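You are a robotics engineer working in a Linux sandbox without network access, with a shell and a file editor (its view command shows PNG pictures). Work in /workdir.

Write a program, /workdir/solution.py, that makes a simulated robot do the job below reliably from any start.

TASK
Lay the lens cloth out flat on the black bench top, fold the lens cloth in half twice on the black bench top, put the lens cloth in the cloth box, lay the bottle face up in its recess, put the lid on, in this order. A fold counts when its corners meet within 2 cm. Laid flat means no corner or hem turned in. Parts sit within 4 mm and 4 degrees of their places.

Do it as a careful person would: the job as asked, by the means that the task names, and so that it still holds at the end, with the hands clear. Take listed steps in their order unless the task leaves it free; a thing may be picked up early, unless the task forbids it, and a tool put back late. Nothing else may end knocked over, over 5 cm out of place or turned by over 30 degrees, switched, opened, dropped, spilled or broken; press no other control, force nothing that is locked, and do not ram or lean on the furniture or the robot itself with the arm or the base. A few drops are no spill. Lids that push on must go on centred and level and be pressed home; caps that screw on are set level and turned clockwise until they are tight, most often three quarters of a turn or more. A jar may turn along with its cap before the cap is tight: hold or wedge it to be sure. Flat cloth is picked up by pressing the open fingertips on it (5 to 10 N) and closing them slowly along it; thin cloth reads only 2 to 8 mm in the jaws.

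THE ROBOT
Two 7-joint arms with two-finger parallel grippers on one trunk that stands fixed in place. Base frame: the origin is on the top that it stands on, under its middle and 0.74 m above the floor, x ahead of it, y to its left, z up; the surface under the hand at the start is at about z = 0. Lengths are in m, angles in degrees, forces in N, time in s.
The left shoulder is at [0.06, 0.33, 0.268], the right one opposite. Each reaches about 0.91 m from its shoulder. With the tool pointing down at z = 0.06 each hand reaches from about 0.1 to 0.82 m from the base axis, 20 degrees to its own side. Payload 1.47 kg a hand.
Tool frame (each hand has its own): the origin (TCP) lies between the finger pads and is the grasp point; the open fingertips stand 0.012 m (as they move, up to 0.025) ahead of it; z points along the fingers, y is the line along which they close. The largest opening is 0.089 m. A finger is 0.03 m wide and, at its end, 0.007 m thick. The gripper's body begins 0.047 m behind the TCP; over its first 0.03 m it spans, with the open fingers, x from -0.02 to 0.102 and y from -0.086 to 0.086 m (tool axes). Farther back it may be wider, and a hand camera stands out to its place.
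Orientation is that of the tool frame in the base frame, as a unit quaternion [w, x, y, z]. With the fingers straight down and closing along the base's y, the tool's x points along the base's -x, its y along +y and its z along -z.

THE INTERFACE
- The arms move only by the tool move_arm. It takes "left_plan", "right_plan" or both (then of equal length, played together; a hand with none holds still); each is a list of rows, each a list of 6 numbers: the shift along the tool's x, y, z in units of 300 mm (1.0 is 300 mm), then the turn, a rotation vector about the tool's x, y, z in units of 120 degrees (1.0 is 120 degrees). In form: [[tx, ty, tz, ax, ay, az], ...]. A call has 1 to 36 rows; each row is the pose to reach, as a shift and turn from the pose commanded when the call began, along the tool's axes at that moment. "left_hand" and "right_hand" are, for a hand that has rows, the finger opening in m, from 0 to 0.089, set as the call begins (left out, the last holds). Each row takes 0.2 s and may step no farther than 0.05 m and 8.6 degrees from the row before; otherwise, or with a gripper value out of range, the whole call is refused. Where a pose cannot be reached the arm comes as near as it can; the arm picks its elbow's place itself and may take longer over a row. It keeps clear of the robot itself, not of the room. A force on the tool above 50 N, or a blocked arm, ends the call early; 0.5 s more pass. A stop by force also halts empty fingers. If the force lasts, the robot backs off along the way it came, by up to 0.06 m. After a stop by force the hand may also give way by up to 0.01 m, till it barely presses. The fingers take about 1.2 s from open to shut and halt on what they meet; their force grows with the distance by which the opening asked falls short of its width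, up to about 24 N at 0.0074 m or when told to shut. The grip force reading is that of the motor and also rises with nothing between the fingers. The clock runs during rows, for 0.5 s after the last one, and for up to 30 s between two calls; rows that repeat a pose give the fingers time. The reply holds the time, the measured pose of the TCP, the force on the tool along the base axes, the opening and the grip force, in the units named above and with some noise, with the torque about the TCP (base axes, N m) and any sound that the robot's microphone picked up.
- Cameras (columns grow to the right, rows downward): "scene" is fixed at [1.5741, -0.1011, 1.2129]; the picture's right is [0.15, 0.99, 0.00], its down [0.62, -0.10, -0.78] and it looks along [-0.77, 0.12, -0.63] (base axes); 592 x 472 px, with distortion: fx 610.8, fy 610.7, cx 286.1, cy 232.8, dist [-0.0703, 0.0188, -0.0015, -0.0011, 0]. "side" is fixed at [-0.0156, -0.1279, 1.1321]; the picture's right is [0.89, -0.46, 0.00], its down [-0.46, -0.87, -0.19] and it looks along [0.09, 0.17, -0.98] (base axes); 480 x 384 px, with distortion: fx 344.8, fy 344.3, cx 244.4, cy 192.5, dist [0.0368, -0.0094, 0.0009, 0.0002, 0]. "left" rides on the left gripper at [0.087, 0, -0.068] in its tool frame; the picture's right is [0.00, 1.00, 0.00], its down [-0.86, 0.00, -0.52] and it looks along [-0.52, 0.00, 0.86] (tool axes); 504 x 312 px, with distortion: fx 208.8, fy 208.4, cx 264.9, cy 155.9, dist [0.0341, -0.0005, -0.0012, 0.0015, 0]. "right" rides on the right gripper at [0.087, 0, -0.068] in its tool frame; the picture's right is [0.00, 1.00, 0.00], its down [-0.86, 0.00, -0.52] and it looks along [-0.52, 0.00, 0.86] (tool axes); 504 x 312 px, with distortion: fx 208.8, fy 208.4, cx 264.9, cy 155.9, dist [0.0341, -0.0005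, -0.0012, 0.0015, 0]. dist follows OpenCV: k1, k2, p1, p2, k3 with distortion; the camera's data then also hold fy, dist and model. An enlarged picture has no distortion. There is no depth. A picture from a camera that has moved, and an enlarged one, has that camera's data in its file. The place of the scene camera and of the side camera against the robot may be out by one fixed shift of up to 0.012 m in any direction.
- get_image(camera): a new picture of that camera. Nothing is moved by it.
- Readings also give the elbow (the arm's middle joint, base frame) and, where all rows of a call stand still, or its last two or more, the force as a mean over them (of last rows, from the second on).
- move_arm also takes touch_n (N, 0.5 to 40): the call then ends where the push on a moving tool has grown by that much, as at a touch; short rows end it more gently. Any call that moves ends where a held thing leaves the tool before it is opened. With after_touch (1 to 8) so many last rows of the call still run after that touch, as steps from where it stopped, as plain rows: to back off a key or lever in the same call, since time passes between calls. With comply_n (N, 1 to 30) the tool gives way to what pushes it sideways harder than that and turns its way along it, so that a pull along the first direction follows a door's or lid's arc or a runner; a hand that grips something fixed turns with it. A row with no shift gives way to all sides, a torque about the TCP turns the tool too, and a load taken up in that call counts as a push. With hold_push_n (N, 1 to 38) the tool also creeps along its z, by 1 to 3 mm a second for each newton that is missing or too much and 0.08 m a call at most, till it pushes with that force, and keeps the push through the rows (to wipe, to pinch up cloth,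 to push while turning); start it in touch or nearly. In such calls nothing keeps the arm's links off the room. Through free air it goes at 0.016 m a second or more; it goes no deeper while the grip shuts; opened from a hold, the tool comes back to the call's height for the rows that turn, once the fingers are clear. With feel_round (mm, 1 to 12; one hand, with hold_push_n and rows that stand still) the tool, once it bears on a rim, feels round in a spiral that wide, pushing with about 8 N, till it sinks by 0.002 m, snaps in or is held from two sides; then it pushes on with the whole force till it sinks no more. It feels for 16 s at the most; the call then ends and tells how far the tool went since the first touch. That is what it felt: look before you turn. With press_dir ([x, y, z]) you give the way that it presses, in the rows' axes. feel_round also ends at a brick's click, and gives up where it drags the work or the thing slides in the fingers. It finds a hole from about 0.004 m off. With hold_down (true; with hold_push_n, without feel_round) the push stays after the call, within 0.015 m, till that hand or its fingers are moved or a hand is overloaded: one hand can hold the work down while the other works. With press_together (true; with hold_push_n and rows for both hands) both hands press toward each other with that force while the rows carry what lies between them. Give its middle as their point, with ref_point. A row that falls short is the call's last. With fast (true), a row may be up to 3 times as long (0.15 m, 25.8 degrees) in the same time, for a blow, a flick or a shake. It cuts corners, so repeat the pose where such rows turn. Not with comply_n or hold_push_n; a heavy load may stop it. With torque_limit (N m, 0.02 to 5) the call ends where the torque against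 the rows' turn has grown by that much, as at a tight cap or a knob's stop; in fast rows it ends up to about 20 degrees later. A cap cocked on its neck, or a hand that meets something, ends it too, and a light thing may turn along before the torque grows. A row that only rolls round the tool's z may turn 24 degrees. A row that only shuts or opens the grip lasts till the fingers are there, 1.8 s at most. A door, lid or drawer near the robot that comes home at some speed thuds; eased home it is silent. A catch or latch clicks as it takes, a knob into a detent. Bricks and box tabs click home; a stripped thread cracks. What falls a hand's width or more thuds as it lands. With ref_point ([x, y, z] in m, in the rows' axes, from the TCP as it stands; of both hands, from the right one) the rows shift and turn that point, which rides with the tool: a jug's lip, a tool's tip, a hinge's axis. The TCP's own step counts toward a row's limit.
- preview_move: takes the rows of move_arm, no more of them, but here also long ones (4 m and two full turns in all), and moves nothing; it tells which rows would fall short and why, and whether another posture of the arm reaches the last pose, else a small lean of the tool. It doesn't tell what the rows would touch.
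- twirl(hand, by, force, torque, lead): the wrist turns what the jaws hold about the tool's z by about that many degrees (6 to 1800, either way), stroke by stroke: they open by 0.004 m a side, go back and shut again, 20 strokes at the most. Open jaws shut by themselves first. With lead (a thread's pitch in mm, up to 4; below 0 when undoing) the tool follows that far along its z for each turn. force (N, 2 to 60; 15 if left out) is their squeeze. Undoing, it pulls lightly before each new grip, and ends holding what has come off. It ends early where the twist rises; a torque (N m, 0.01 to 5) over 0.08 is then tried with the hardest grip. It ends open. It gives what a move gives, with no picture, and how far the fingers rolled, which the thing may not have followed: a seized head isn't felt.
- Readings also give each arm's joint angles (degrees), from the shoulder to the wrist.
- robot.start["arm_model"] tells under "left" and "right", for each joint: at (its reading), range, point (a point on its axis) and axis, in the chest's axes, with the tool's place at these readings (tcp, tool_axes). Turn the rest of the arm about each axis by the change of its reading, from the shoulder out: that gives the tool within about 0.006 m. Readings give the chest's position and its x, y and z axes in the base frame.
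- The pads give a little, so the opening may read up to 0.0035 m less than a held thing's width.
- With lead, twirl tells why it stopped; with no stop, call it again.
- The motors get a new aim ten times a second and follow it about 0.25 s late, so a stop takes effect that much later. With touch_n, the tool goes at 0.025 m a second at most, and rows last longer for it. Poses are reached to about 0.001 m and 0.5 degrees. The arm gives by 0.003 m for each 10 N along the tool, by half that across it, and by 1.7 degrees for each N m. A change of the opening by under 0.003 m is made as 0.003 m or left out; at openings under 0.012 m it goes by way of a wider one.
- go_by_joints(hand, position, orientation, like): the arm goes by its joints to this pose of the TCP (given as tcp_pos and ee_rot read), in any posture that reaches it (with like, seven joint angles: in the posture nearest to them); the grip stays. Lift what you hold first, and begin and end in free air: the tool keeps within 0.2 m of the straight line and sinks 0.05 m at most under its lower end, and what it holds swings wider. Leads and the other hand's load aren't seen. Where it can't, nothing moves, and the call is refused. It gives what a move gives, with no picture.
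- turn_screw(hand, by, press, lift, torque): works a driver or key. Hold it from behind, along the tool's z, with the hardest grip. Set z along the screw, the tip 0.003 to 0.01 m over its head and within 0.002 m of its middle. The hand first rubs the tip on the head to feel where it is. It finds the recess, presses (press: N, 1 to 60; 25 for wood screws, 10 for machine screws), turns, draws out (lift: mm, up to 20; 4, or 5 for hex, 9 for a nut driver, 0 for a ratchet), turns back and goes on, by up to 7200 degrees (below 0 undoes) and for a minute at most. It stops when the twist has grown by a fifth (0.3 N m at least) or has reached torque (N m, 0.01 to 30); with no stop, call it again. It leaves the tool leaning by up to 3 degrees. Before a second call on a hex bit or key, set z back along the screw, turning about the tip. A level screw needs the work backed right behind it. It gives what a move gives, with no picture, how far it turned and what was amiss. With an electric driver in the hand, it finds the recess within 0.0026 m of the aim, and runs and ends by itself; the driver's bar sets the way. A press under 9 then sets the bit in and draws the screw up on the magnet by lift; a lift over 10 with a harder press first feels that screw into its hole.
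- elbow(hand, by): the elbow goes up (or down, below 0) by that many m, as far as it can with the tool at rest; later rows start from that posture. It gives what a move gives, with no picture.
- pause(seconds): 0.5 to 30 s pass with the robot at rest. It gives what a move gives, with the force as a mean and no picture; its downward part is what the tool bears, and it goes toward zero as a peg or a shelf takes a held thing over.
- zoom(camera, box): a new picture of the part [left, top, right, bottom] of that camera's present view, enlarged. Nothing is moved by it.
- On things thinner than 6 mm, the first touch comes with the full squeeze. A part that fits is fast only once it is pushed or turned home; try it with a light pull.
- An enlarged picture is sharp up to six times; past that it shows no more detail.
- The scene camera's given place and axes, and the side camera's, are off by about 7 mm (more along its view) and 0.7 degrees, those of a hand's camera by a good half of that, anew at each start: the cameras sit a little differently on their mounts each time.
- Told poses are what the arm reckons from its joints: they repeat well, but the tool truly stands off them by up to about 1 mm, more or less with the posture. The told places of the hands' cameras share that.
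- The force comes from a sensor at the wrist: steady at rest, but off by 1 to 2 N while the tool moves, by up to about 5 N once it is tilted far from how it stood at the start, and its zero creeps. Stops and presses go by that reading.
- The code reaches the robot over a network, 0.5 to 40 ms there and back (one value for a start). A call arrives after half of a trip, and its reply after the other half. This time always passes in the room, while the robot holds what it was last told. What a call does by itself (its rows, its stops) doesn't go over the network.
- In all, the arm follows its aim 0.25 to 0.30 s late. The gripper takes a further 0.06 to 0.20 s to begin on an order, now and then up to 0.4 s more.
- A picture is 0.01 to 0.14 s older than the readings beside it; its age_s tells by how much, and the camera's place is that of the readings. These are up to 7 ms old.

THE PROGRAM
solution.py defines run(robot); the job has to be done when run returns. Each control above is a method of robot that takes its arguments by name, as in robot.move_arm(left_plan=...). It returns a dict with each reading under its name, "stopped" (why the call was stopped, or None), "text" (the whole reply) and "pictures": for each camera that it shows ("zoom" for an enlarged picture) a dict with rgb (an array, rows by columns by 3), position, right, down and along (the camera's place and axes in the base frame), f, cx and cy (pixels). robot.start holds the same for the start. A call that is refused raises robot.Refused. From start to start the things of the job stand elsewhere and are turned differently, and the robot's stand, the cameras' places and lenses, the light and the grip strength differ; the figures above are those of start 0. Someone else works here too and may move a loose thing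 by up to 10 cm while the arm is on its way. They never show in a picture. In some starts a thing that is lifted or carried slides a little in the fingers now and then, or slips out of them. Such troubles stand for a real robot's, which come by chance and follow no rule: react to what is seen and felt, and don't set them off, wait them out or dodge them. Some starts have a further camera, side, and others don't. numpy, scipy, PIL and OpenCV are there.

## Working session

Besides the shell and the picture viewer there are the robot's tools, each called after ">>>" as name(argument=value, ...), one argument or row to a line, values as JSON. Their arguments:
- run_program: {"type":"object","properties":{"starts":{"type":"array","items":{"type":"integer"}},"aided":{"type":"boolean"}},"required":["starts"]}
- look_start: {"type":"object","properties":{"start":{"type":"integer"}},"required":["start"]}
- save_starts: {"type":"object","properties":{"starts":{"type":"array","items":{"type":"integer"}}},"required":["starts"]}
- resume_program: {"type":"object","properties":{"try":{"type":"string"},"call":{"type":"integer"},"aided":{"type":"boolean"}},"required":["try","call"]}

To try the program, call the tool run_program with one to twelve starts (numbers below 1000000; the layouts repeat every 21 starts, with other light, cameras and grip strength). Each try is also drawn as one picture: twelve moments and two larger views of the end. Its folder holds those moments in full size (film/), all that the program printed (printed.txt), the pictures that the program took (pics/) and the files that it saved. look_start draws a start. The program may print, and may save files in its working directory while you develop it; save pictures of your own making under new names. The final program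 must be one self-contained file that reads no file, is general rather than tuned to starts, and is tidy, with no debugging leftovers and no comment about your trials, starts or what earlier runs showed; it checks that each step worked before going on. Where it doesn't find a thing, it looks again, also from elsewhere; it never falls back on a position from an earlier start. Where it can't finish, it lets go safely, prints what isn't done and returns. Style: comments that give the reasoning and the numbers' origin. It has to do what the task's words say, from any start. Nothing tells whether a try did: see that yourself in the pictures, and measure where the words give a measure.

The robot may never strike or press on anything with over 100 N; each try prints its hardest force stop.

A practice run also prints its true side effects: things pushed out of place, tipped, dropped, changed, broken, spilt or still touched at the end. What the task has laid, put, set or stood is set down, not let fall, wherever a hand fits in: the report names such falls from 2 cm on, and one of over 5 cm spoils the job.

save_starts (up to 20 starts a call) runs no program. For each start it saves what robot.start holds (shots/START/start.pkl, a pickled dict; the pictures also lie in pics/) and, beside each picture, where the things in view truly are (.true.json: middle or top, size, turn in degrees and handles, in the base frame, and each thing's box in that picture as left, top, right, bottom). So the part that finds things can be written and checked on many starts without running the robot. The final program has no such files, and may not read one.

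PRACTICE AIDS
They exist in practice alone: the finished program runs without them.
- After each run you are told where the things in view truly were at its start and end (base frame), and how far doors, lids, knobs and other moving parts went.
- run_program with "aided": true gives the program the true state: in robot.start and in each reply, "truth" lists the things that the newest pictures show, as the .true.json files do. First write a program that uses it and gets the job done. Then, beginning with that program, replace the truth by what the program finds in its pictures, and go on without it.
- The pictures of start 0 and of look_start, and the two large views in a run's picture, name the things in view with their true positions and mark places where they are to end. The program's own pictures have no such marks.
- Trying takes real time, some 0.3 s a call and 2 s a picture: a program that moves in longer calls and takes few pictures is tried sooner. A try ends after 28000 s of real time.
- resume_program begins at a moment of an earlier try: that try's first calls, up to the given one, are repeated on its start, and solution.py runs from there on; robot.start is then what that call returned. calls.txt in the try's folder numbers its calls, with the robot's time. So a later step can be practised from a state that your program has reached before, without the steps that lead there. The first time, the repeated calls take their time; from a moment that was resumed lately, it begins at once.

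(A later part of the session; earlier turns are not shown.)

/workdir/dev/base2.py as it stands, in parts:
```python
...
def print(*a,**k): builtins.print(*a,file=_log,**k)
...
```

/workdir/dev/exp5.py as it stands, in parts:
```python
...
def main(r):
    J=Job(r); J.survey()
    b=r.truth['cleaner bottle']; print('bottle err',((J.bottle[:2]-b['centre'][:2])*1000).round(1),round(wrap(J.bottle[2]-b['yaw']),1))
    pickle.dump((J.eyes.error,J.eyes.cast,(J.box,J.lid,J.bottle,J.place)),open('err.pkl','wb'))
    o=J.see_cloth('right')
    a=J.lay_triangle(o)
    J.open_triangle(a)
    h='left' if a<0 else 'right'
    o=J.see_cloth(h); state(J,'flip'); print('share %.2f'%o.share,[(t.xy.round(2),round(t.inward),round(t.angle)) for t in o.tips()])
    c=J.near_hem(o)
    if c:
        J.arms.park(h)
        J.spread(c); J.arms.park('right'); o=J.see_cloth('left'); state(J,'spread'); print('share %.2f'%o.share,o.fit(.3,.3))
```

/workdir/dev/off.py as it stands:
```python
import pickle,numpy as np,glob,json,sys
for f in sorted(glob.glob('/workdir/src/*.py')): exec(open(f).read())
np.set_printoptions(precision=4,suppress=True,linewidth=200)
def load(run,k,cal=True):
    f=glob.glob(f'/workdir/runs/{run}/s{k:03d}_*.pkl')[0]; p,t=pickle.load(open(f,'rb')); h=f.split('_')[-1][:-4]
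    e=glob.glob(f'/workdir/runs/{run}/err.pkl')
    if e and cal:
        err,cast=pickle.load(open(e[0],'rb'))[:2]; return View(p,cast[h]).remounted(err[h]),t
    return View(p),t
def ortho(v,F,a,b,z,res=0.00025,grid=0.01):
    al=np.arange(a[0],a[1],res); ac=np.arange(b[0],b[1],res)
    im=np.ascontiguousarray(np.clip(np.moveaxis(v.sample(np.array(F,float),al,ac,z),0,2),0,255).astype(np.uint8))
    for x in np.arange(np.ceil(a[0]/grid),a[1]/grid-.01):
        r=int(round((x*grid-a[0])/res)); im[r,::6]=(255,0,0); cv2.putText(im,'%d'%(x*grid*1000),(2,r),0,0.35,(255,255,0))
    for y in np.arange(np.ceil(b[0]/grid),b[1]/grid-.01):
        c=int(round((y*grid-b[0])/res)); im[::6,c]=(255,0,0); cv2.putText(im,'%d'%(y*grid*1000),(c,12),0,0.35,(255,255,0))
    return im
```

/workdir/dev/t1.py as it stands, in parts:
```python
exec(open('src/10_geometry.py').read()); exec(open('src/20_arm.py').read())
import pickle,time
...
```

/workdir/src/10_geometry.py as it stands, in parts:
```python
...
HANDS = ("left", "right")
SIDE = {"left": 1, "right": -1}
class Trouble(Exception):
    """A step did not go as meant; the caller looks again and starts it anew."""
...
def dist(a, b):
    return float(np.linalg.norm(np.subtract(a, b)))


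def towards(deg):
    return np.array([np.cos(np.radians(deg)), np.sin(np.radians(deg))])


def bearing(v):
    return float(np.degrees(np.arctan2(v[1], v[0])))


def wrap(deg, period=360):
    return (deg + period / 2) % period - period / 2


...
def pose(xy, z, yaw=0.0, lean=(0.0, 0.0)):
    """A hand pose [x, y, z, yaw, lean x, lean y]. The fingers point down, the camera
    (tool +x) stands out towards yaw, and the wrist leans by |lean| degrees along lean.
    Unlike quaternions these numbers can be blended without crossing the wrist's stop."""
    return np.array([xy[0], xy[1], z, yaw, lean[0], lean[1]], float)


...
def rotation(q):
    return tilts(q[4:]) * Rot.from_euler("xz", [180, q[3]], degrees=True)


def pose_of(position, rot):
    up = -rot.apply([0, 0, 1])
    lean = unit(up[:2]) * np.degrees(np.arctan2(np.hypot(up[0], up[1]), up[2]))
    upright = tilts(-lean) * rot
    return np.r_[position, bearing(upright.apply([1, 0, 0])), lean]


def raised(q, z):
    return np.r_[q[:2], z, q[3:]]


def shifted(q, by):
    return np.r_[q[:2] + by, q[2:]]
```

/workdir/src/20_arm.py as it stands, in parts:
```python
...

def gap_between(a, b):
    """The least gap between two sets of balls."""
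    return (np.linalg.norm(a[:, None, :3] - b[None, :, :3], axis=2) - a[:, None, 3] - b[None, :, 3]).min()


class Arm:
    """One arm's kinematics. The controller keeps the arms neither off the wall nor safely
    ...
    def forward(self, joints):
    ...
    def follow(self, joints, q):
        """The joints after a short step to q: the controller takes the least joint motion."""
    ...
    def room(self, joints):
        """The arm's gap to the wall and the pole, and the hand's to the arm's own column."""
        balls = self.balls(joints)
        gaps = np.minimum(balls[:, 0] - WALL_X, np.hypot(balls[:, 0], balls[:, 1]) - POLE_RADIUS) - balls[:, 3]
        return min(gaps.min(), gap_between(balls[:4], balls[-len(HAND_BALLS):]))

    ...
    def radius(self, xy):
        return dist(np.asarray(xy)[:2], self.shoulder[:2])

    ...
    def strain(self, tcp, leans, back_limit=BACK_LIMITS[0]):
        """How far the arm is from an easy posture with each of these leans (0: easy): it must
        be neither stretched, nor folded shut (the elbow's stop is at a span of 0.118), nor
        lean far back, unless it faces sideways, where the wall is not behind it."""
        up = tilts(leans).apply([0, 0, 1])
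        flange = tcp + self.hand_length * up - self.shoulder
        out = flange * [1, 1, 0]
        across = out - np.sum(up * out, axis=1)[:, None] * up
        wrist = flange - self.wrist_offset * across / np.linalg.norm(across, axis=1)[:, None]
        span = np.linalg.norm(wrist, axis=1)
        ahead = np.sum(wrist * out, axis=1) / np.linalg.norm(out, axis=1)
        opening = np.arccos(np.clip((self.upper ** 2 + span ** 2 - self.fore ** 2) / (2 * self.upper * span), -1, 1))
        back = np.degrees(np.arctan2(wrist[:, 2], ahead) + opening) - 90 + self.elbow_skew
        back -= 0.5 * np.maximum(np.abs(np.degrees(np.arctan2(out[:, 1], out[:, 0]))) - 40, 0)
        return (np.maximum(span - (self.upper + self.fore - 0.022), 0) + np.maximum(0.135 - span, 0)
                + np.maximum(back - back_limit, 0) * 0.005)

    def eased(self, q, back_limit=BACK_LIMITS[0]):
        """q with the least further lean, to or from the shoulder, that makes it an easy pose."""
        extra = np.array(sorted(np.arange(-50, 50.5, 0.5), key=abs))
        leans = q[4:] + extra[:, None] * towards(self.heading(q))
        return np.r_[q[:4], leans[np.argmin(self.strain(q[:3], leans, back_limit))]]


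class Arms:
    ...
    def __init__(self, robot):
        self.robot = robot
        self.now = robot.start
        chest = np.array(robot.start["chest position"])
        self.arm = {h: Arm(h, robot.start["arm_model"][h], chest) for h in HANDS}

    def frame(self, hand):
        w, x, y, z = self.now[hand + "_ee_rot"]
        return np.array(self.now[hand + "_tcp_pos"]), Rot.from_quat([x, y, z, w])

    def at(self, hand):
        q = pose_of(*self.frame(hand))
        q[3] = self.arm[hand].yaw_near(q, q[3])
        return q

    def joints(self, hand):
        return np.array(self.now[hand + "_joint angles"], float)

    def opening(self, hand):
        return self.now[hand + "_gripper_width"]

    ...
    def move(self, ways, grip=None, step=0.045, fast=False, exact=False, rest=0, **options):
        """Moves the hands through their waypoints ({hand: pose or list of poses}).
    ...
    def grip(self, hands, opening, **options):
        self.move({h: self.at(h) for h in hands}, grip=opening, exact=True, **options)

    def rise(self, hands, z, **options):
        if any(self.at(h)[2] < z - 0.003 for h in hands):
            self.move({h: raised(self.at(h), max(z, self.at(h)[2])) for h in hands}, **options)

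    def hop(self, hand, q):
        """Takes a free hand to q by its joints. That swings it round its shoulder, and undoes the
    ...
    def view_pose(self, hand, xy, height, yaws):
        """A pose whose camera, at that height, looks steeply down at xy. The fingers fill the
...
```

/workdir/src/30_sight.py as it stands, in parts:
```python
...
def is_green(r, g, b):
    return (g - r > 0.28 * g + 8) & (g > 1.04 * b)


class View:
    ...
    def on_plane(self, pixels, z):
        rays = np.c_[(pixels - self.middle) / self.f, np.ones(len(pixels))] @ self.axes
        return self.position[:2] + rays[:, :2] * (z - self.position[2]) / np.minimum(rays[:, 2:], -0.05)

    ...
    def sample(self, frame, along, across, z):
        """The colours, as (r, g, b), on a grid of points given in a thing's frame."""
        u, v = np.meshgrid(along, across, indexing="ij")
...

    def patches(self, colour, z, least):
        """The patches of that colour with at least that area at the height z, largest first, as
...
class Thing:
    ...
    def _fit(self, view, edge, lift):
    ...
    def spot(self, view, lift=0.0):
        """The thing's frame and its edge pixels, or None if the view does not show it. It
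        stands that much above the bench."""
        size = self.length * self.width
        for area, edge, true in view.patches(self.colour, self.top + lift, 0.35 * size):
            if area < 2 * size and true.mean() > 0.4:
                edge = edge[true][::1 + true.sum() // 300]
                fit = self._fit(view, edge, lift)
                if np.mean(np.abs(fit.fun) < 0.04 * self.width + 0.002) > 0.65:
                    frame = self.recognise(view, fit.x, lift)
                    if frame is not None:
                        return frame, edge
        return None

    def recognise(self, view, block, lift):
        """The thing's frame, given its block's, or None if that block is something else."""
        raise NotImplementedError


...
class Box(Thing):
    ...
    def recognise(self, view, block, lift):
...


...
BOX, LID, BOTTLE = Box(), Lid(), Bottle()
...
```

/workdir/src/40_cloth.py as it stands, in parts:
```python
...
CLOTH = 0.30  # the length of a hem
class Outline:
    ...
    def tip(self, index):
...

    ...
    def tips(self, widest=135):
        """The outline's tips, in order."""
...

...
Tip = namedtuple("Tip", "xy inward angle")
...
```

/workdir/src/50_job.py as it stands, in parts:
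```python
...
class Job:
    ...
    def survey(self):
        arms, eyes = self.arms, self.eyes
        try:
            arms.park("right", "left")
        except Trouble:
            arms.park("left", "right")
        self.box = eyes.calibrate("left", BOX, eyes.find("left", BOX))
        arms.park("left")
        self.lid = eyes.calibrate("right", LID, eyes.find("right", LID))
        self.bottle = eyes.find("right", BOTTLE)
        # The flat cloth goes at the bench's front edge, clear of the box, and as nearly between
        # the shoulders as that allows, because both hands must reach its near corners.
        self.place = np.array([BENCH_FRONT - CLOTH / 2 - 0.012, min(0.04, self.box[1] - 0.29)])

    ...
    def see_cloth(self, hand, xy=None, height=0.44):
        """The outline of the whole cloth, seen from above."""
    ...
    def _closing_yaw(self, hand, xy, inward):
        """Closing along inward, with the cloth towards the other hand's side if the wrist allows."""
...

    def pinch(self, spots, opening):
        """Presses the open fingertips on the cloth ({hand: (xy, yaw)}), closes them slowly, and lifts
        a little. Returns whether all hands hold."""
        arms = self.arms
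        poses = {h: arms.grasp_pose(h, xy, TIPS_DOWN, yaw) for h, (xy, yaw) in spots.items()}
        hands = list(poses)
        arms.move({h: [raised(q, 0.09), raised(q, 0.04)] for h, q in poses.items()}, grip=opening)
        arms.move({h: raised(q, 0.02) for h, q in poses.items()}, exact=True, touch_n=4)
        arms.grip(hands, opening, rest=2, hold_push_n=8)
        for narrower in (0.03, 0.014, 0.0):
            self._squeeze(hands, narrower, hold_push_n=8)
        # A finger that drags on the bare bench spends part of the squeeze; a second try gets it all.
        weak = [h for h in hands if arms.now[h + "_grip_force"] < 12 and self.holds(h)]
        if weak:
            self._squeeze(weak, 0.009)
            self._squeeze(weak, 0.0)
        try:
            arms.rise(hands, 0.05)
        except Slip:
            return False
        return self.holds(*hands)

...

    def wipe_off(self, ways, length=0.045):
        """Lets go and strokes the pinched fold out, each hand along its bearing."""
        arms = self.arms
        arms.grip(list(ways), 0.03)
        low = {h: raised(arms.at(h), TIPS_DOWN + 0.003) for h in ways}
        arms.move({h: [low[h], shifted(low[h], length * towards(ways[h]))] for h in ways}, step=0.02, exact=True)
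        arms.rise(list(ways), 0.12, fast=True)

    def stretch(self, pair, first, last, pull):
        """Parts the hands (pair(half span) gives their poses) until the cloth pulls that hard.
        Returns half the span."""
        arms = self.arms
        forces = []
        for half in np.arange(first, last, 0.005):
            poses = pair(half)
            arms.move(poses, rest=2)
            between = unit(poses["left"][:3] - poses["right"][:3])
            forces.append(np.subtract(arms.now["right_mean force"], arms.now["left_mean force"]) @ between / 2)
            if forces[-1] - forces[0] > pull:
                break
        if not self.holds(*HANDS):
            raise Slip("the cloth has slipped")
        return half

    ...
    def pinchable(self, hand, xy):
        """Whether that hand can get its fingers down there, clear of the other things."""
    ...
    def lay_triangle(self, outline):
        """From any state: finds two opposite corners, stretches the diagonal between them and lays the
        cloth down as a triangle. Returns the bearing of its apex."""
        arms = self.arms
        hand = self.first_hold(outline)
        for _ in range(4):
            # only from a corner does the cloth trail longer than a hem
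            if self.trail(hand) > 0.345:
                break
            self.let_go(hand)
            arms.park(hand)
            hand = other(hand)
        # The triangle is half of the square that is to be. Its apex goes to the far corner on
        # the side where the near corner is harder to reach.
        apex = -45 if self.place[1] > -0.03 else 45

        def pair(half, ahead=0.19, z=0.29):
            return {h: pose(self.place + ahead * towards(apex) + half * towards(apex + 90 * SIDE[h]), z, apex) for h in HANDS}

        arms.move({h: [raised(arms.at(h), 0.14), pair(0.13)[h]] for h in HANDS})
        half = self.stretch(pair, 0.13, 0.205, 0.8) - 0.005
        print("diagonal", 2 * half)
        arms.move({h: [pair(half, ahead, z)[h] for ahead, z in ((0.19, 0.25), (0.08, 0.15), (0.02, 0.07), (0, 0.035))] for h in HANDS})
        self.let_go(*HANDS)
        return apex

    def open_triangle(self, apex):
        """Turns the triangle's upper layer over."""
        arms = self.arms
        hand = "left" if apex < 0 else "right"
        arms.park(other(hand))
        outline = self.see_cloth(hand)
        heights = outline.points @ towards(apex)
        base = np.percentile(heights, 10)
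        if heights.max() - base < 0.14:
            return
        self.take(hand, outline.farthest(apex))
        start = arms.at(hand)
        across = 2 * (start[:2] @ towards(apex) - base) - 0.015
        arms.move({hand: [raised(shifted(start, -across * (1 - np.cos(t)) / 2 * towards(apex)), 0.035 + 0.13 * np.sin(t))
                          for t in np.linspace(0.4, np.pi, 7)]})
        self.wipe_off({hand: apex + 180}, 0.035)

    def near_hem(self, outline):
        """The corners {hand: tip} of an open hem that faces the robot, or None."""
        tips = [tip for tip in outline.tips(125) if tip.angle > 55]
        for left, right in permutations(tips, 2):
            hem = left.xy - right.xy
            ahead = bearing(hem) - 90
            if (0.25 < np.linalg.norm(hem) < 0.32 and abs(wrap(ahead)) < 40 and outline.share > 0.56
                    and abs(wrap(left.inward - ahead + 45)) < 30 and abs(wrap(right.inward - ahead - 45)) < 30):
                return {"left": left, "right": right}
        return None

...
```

View /tmp/m.png

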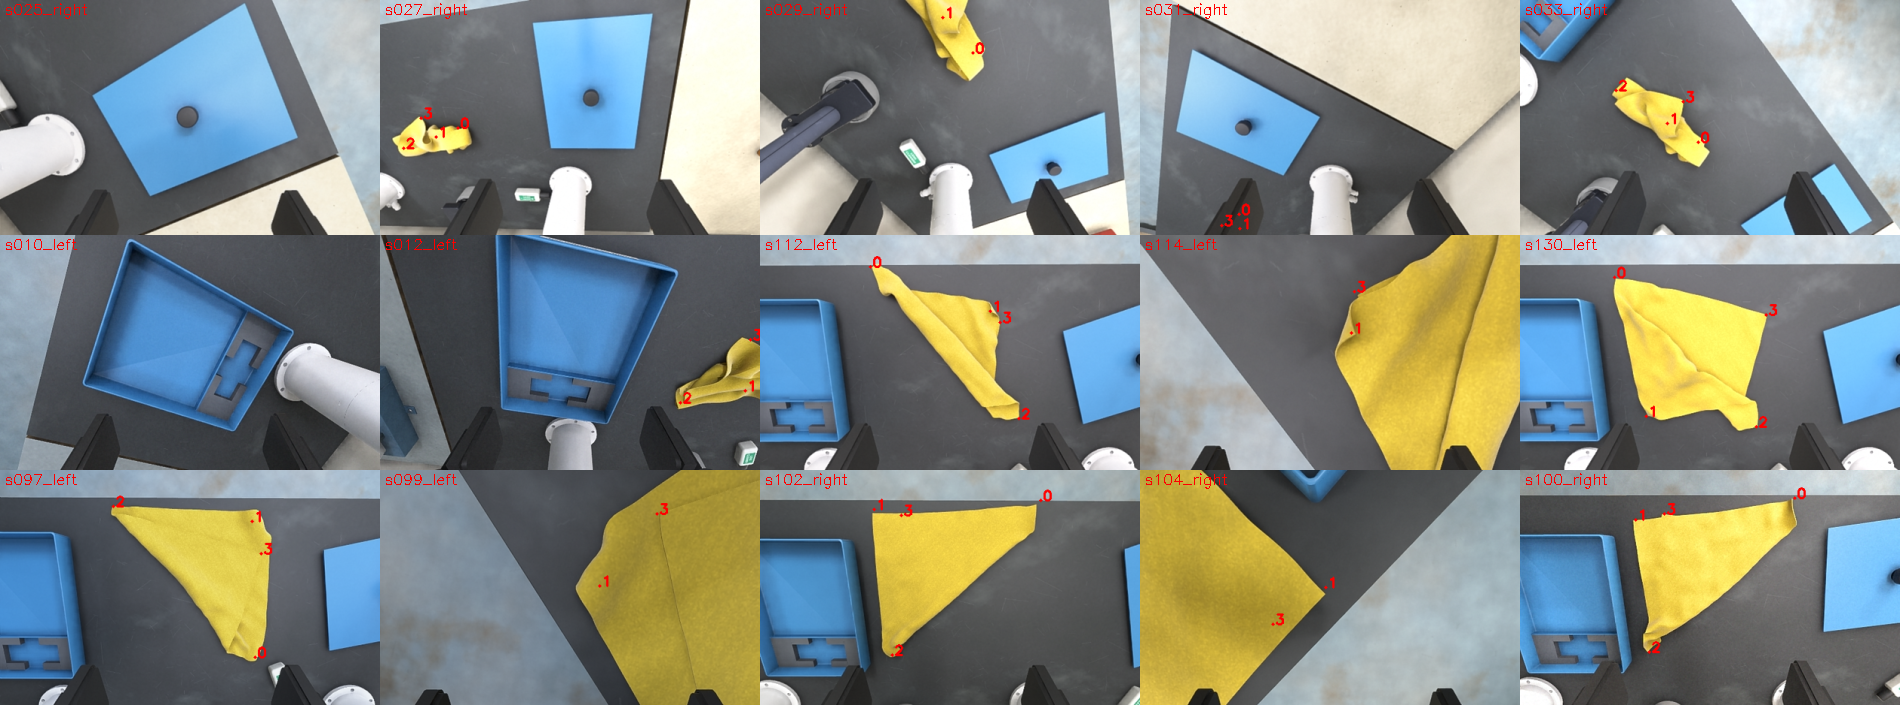

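```bash
cd /workdir && cat > /tmp/a.py <<'E'
exec(open('dev/off.py').read())
v,t=load('023_start19',12)
for area,edge,true in v.patches(is_blue,0.05,0.02):
    fit=BOX._fit(v,edge[true][::3],0); print(area,true.mean(),fit.x,np.mean(np.abs(fit.fun)<0.01),BOX.recognise(v,fit.x,0))
    for fr in (fit.x,fit.x+[0,0,180]): print(v.sample(fr,[-0.095],[-0.08,0.08],0.02)[:,0].T)
for k in (27,29):
    v,t=load('023_start2',k)
    b=t['cleaner bottle']; F=np.r_[b['centre'][:2],b['yaw']]
    print(v.sample(F,np.linspace(-0.05,0.02,8),[0,0.008],0.028).round().astype(int).transpose(2,1,0).tolist())
    for area,edge,true in v.patches(is_green,0.028,0.00002): print(k,area,v.on_plane(edge,0.028).mean(0))
E
python3 /tmp/a.py
```

```text
0.052627198429895605 0.9196102314250914 [  0.3021   0.376  179.8953] 0.5714285714285714 [ 0.3021  0.376  -0.1047]
[[ 76.1904 130.6712 187.0561]
 [ 50.6655  90.8731 138.0171]]
[[52.3496 55.2646 61.664 ]
 [82.449  87.5624 98.8859]]
[[[243, 244, 244], [158, 217, 192], [130, 213, 178], [154, 220, 192], [157, 222, 193], [152, 220, 188], [231, 243, 238], [241, 240, 236]], [[244, 244, 244], [152, 209, 186], [112, 201, 164], [153, 218, 189], [163, 222, 195], [106, 181, 148], [230, 244, 239], [238, 237, 235]]]
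27 0.00015595087556749543 [ 0.0294 -0.1763]
27 8.245200810780284e-05 [ 0.0292 -0.2059]
[[[254, 255, 255], [146, 218, 188], [137, 224, 189], [164, 231, 205], [174, 235, 211], [149, 228, 196], [242, 252, 250], [130, 129, 127]], [[254, 255, 255], [124, 207, 173], [124, 217, 179], [166, 232, 206], [156, 230, 200], [91, 197, 154], [238, 251, 246], [137, 137, 136]]]
29 0.00022994105454567093 [ 0.026  -0.1764]
29 0.00012756363985640118 [ 0.025  -0.2071]
```

```bash
cd /workdir && python3 - <<'E'
s=open('src/30_sight.py').read()
s=s.replace("(g - r > 0.28 * g + 8) & (g > 1.04 * b)","(g - r > 0.14 * g + 6) & (g > 1.03 * b)")
s=s.replace('''            if area < 2 * size and true.mean() > 0.4:
''','''            # a block's outline is convex: dents in it come from glare, or from things in front
            hull = cv2.convexHull(edge.astype(np.float32))
            true = true & [cv2.pointPolygonTest(hull, tuple(pixel), True) < 3 for pixel in edge]
            if area < 2 * size and true.mean() > 0.3:
''')
open('src/30_sight.py','w').write(s)
s=open('src/20_arm.py').read()
s=s.replace("span of 0.118","span of 0.134").replace("np.maximum(0.135 - span, 0)","np.maximum(0.146 - span, 0)")
s=s.replace('''def gap_between''','''def touch_height(q, opening):
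    """The TCP's height at which the lowest corner of a fingertip meets the bench."""
    corners = [[x, y * (opening / 2 + 0.005), 0.026] for x in (-0.012, 0.012) for y in (-1, 1)]
    return -rotation(q).apply(corners)[:, 2].min()


def gap_between''')
open('src/20_arm.py','w').write(s)
s=open('src/50_job.py').read()
i=s.index('    def wipe_off'); j=s.index('    def stretch')
s=s[:i]+'''    def wipe_off(self, ways, length=0.045):
        """Lets go and strokes the pinched fold out, each hand along its bearing."""
        arms = self.arms
        arms.grip(list(ways), 0.03)
        strokes = {}
        for h in ways:
            stroke = [arms.arm[h].eased(shifted(arms.at(h), t * towards(ways[h]))) for t in np.linspace(0, length, 4)]
            strokes[h] = [raised(q, touch_height(q, 0.03) + 0.003) for q in stroke]
        arms.move(strokes)
        arms.rise(list(ways), 0.12, fast=True)

'''+s[j:]
s=s.replace('''        # The triangle is half of the square that is to be. Its apex goes to the far corner on
        # the side where the near corner is harder to reach.
        apex = -45 if self.place[1] > -0.03 else 45
''','''        # The triangle is half of the square that is to be. Turned over, its apex comes to the
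        # near corner that is the easier to reach.
        apex = 45 if self.place[1] > 0 else -45
''')
s=s.replace("- base) - 0.015","- base) - 0.04")
i=s.index('    def near_hem')
s=s[:i]+'''    def open_hem(self, outline):
        """The best hem to lift the cloth by, as ({hand: corner}, which way to lay it), or None.
        The cloth keeps the same face up, or its corners would be left turned over: so it is
        laid towards the robot (-1) or away from it (1) as it lies beyond the hem or before it."""
        choices = []
        for left, right in permutations(outline.tips(130), 2):
            ahead = wrap(bearing(left.xy - right.xy) - 90)
            corners = {"left": left, "right": right}
            if not (0.25 < dist(left.xy, right.xy) < 0.325 and abs(ahead) < 115
                    and all(self.pinchable(h, tip.xy + 0.02 * towards(tip.inward)) for h, tip in corners.items())):
                continue
            for way in (1, -1):
                askew = [abs(wrap(tip.inward - ahead + SIDE[h] * (90 + 45 * way))) for h, tip in corners.items()]
                blunt = [abs(tip.angle - 90) for tip in corners.values()]
                cramped = [max(0, 0.22 - self.arms.arm[h].radius(tip.xy)) for h, tip in corners.items()]
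                if max(askew) < 32 and max(blunt) < 40 and (way == 1 or abs(ahead) < 50):
                    choices.append((sum(blunt) + 0.3 * sum(askew) + 0.1 * abs(ahead) + 400 * sum(cramped), corners, way))
        return min(choices, key=lambda choice: choice[0])[1:] if choices else None

    def spread(self, corners, way):
        """Lifts the cloth by two corners so that it hangs open, and lays it down."""
        arms = self.arms
        yaws = {}
        arms.park(*HANDS)
        for hand in sorted(HANDS, key=lambda h: arms.arm[h].radius(corners[h].xy)):
            inward = self.take(hand, corners[hand]).inward
            yaws[hand] = arms.at(hand)[3] + wrap(-SIDE[hand] * (90 + 45 * way) - inward)
        x, y = self.place

        def pair(half, ahead=0.05, z=0.34):
            # close to the shoulders the wrists lean forward, side by side
            lean = np.clip((0.06 - ahead) * 700 * z, 0, 42)
            return {h: pose((x + ahead, y + half * SIDE[h]), z, yaws[h], (lean, 0)) for h in HANDS}

        arms.move({h: [raised(arms.at(h), 0.09), pair(0.11, 0.04, 0.2)[h], pair(0.11)[h]] for h in HANDS})
        half = self.stretch(pair, 0.11, 0.15, 1.0) - 0.003
        print("hem", 2 * half)
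        # The lower hem touches down at the square's other side. From there the hands come down at
        # 45 degrees, so the cloth is laid without sliding, and at the end they draw it just taut.
        course = [(-0.15 if way > 0 else -0.17, 0.32), (-0.10, 0.255), (0.05, 0.10), (0.10, 0.047), (0.125, 0.032)]
        arms.move({h: pair(half, way * course[0][0], course[0][1])[h] for h in HANDS}, rest=2)
        arms.move({h: [pair(half, way * ahead, z)[h] for ahead, z in course[1:]] for h in HANDS}, step=0.035)
        self.wipe_off({h: SIDE[h] * (90 - 45 * way) for h in HANDS}, 0.035)

    def recover(self):
        """Sets down whatever cloth the hands hold, and clears them away."""
        arms = self.arms
        holding = [h for h in HANDS if arms.opening(h) < 0.012]
        if holding and max(arms.at(h)[2] for h in holding) > 0.07:
            arms.rise(holding, 0.12)
            arms.move({h: [pose(self.place + [0, 0.12 * SIDE[h]], z) for z in (max(arms.at(h)[2], 0.12), 0.06)] for h in holding})
        if holding:
            arms.grip(holding, 0.04)
        arms.rise(HANDS, 0.12)
        self.park()

    def park(self):
        try:
            self.arms.park("right", "left")
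        except Trouble:
            self.arms.park("left", "right")

    def flatten(self):
        """Works until the cloth lies flat. Returns its frame."""
        spreads = 0
        for _ in range(14):
            try:
                self.arms.park("left")
                outline = self.see_cloth("right")
                frame, stray, gaps = outline.fit(CLOTH, CLOTH)
                print(f"cloth: {outline.share:.2f} of its area shows, stray {stray:.3f}, corners {gaps.round(3)}")
                if stray < 0.008 and gaps.max() < 0.010:
                    return frame
                hem = self.open_hem(outline) if outline.share > 0.55 and spreads < 3 else None
                if hem:
                    spreads += 1
                    self.spread(*hem)
                else:
                    spreads = 0
                    self.open_triangle(self.lay_triangle(outline))
            except Trouble as trouble:
                print(f"laying the cloth flat: {trouble}")
                self.recover()
        raise Trouble("the cloth would not lie flat")
'''
s=s.replace('''        try:
            arms.park("right", "left")
        except Trouble:
            arms.park("left", "right")
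        self.box''','''        self.park()
        self.box''')
open('src/50_job.py','w').write(s)
E
cat > dev/fake.py <<'E'
exec(open('/workdir/dev/off.py').read())
class Fake:
    class Refused(Exception): pass
    def __init__(s,start=5,verbose=True):
        s.start=pickle.load(open(f'/workdir/shots/{start}/start.pkl','rb')); s.v=verbose
        ch=np.array(s.start['chest position']); s.arm={h:Arm(h,s.start['arm_model'][h],ch) for h in HANDS}
        s.j={h:np.array(s.start[h+'_joint angles'],float) for h in HANDS}; s.w={h:0.089 for h in HANDS}
    def reply(s):
        r=dict(stopped=None,text='')
        for h in HANDS:
            p,R=s.arm[h].forward(s.j[h])[:2]; x,y,z,w=Rot.from_matrix(R).as_quat()
            r.update({h+'_tcp_pos':p,h+'_ee_rot':[w,x,y,z],h+'_joint angles':s.j[h],h+'_gripper_width':max(s.w[h],0.002),h+'_grip_force':20,h+'_mean force':[0,0,0],h+'_force':[0,0,0]})
        return r
    def get_image(s,camera): return s.start
    def go_by_joints(s,hand,like,**k): s.j[hand]=np.array(like); return s.reply()
    def move_arm(s,**k):
        for h in HANDS:
            if h+'_plan' in k:
                p,R=s.arm[h].forward(s.j[h])[:2]; R=Rot.from_matrix(R)
                for row in k[h+'_plan']:
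                    q=pose_of(p+R.apply(np.array(row[:3])*0.3),R*Rot.from_rotvec(np.array(row[3:])*120,degrees=True)); s.j[h]=s.arm[h].follow(s.j[h],q)
                s.w[h]=k.get(h+'_hand',s.w[h])
                if s.v and len(k[h+'_plan'])>3: print('  ',h,q.round(2),s.j[h].round().astype(int),'room %.3f'%s.arm[h].room(s.j[h]))
        return s.reply()
def job(yb,verbose=False):
    J=Job(Fake(verbose=verbose)); J.park(); J.box=np.array([0.305,yb+0.35,0]); J.bottle=np.array([0,-0.6,0]); J.lid=np.array([0.35,-0.7,0])
    J.place=np.array([0.348,min(0.04,J.box[1]-0.29)])
    def take(hand,tip):
        A=J.arms; yaw=J._closing_yaw(hand,tip.xy,tip.inward); A.hop(hand,A.view_pose(hand,tip.xy,0.21,[yaw]))
        xy=tip.xy+0.016*towards(tip.inward); J.pinch({hand:(xy,yaw)},0.04); print('   take',hand,A.at(hand).round(2)); return tip
    J.take=take
    return J
E
cat > /tmp/a.py <<'E'
exec(open('dev/fake.py').read())
import traceback
for yb in (0.03,-0.07,-0.17):
  for name,(a,b),way in (('far',(45,-45),1),('left',(135,45),1),('right',(-45,-135),1),('near',(135,-135),-1)):
    J=job(yb); print(yb,name)
    c={h:Tip(J.place+0.212*towards(t),t+180,90) for h,t in zip(HANDS,(a,b))}
    try: J.spread(c,way); J.park()
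    except Trouble as e: print('   FAIL',e,[f.name+':%d'%f.lineno for f in traceback.extract_tb(e.__traceback__)][1:],J.arms.at('left').round(2),J.arms.at('right').round(2))
E
python3 /tmp/a.py 2>&1 | grep -v "^hem"
```

```text
0.03 far
   take left [  0.49   0.18   0.05 -45.    -0.     0.  ]
   take right [ 0.49 -0.1   0.05 45.   -0.   -0.  ]
0.03 left
   take left [ 0.21  0.18  0.05 45.   -0.   -3.  ]
   take right [  0.49   0.18   0.05 135.    -0.    -0.  ]
   FAIL the arms would meet ['spread:233', 'move:233'] [ 0.21  0.18  0.05 45.   -0.   -3.  ] [  0.49   0.18   0.05 135.    -0.    -0.  ]
0.03 right
   take right [  0.21  -0.1    0.05 -45.    -0.    -0.  ]
   take left [   0.49   -0.1     0.05 -135.     -0.      0.  ]
   FAIL the arms would meet ['spread:233', 'move:233'] [   0.49   -0.1     0.05 -135.     -0.      0.  ] [  0.21  -0.1    0.05 -45.    -0.    -0.  ]
0.03 near
   take left [ 0.21  0.18  0.05 45.   -0.   -3.  ]
   take right [  0.21  -0.1    0.05 -45.    -0.    -0.  ]
-0.07 far
   take right [ 0.49 -0.15  0.05 45.   -0.   -0.  ]
   take left [  0.49   0.13   0.05 -45.    -0.     0.  ]
-0.07 left
   take left [ 0.21  0.13  0.05 45.   -0.   -0.  ]
   take right [  0.49   0.13   0.05 135.    -0.    -0.  ]
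   FAIL the arms would meet ['spread:233', 'move:233'] [ 0.21  0.13  0.05 45.   -0.   -0.  ] [  0.49   0.13   0.05 135.    -0.    -0.  ]
-0.07 right
   take right [  0.21  -0.15   0.05 -45.    -0.     0.  ]
   take left [   0.49   -0.15    0.05 -135.     -0.      0.  ]
   FAIL the arms would meet ['spread:233', 'move:233'] [   0.49   -0.15    0.05 -135.     -0.      0.  ] [  0.21  -0.15   0.05 -45.    -0.     0.  ]
-0.07 near
   take right [  0.21  -0.15   0.05 -45.    -0.     0.  ]
   take left [ 0.21  0.13  0.05 45.   -0.   -0.  ]
-0.17 far
   take right [ 0.49 -0.25  0.05 45.   -0.   -0.  ]
   take left [  0.49   0.03   0.05 -45.    -0.     0.  ]
-0.17 left
   take left [ 0.21  0.03  0.05 45.   -0.    0.  ]
   take right [  0.49   0.03   0.05 135.    -0.    -0.  ]
   FAIL the arms would meet ['spread:233', 'move:233'] [ 0.21  0.03  0.05 45.   -0.    0.  ] [  0.49   0.03   0.05 135.    -0.    -0.  ]
-0.17 right
   take right [  0.21  -0.25   0.05 -45.    18.   -15.  ]
   take left [   0.49   -0.25    0.05 -135.     -3.      3.  ]
   FAIL the arms would meet ['spread:233', 'move:233'] [   0.49   -0.25    0.05 -135.     -3.      3.  ] [  0.21  -0.25   0.05 -45.    18.   -15.  ]
-0.17 near
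   take right [  0.21  -0.25   0.05 -45.    18.   -15.  ]
   take left [ 0.21  0.03  0.05 45.   -0.    0.  ]
```

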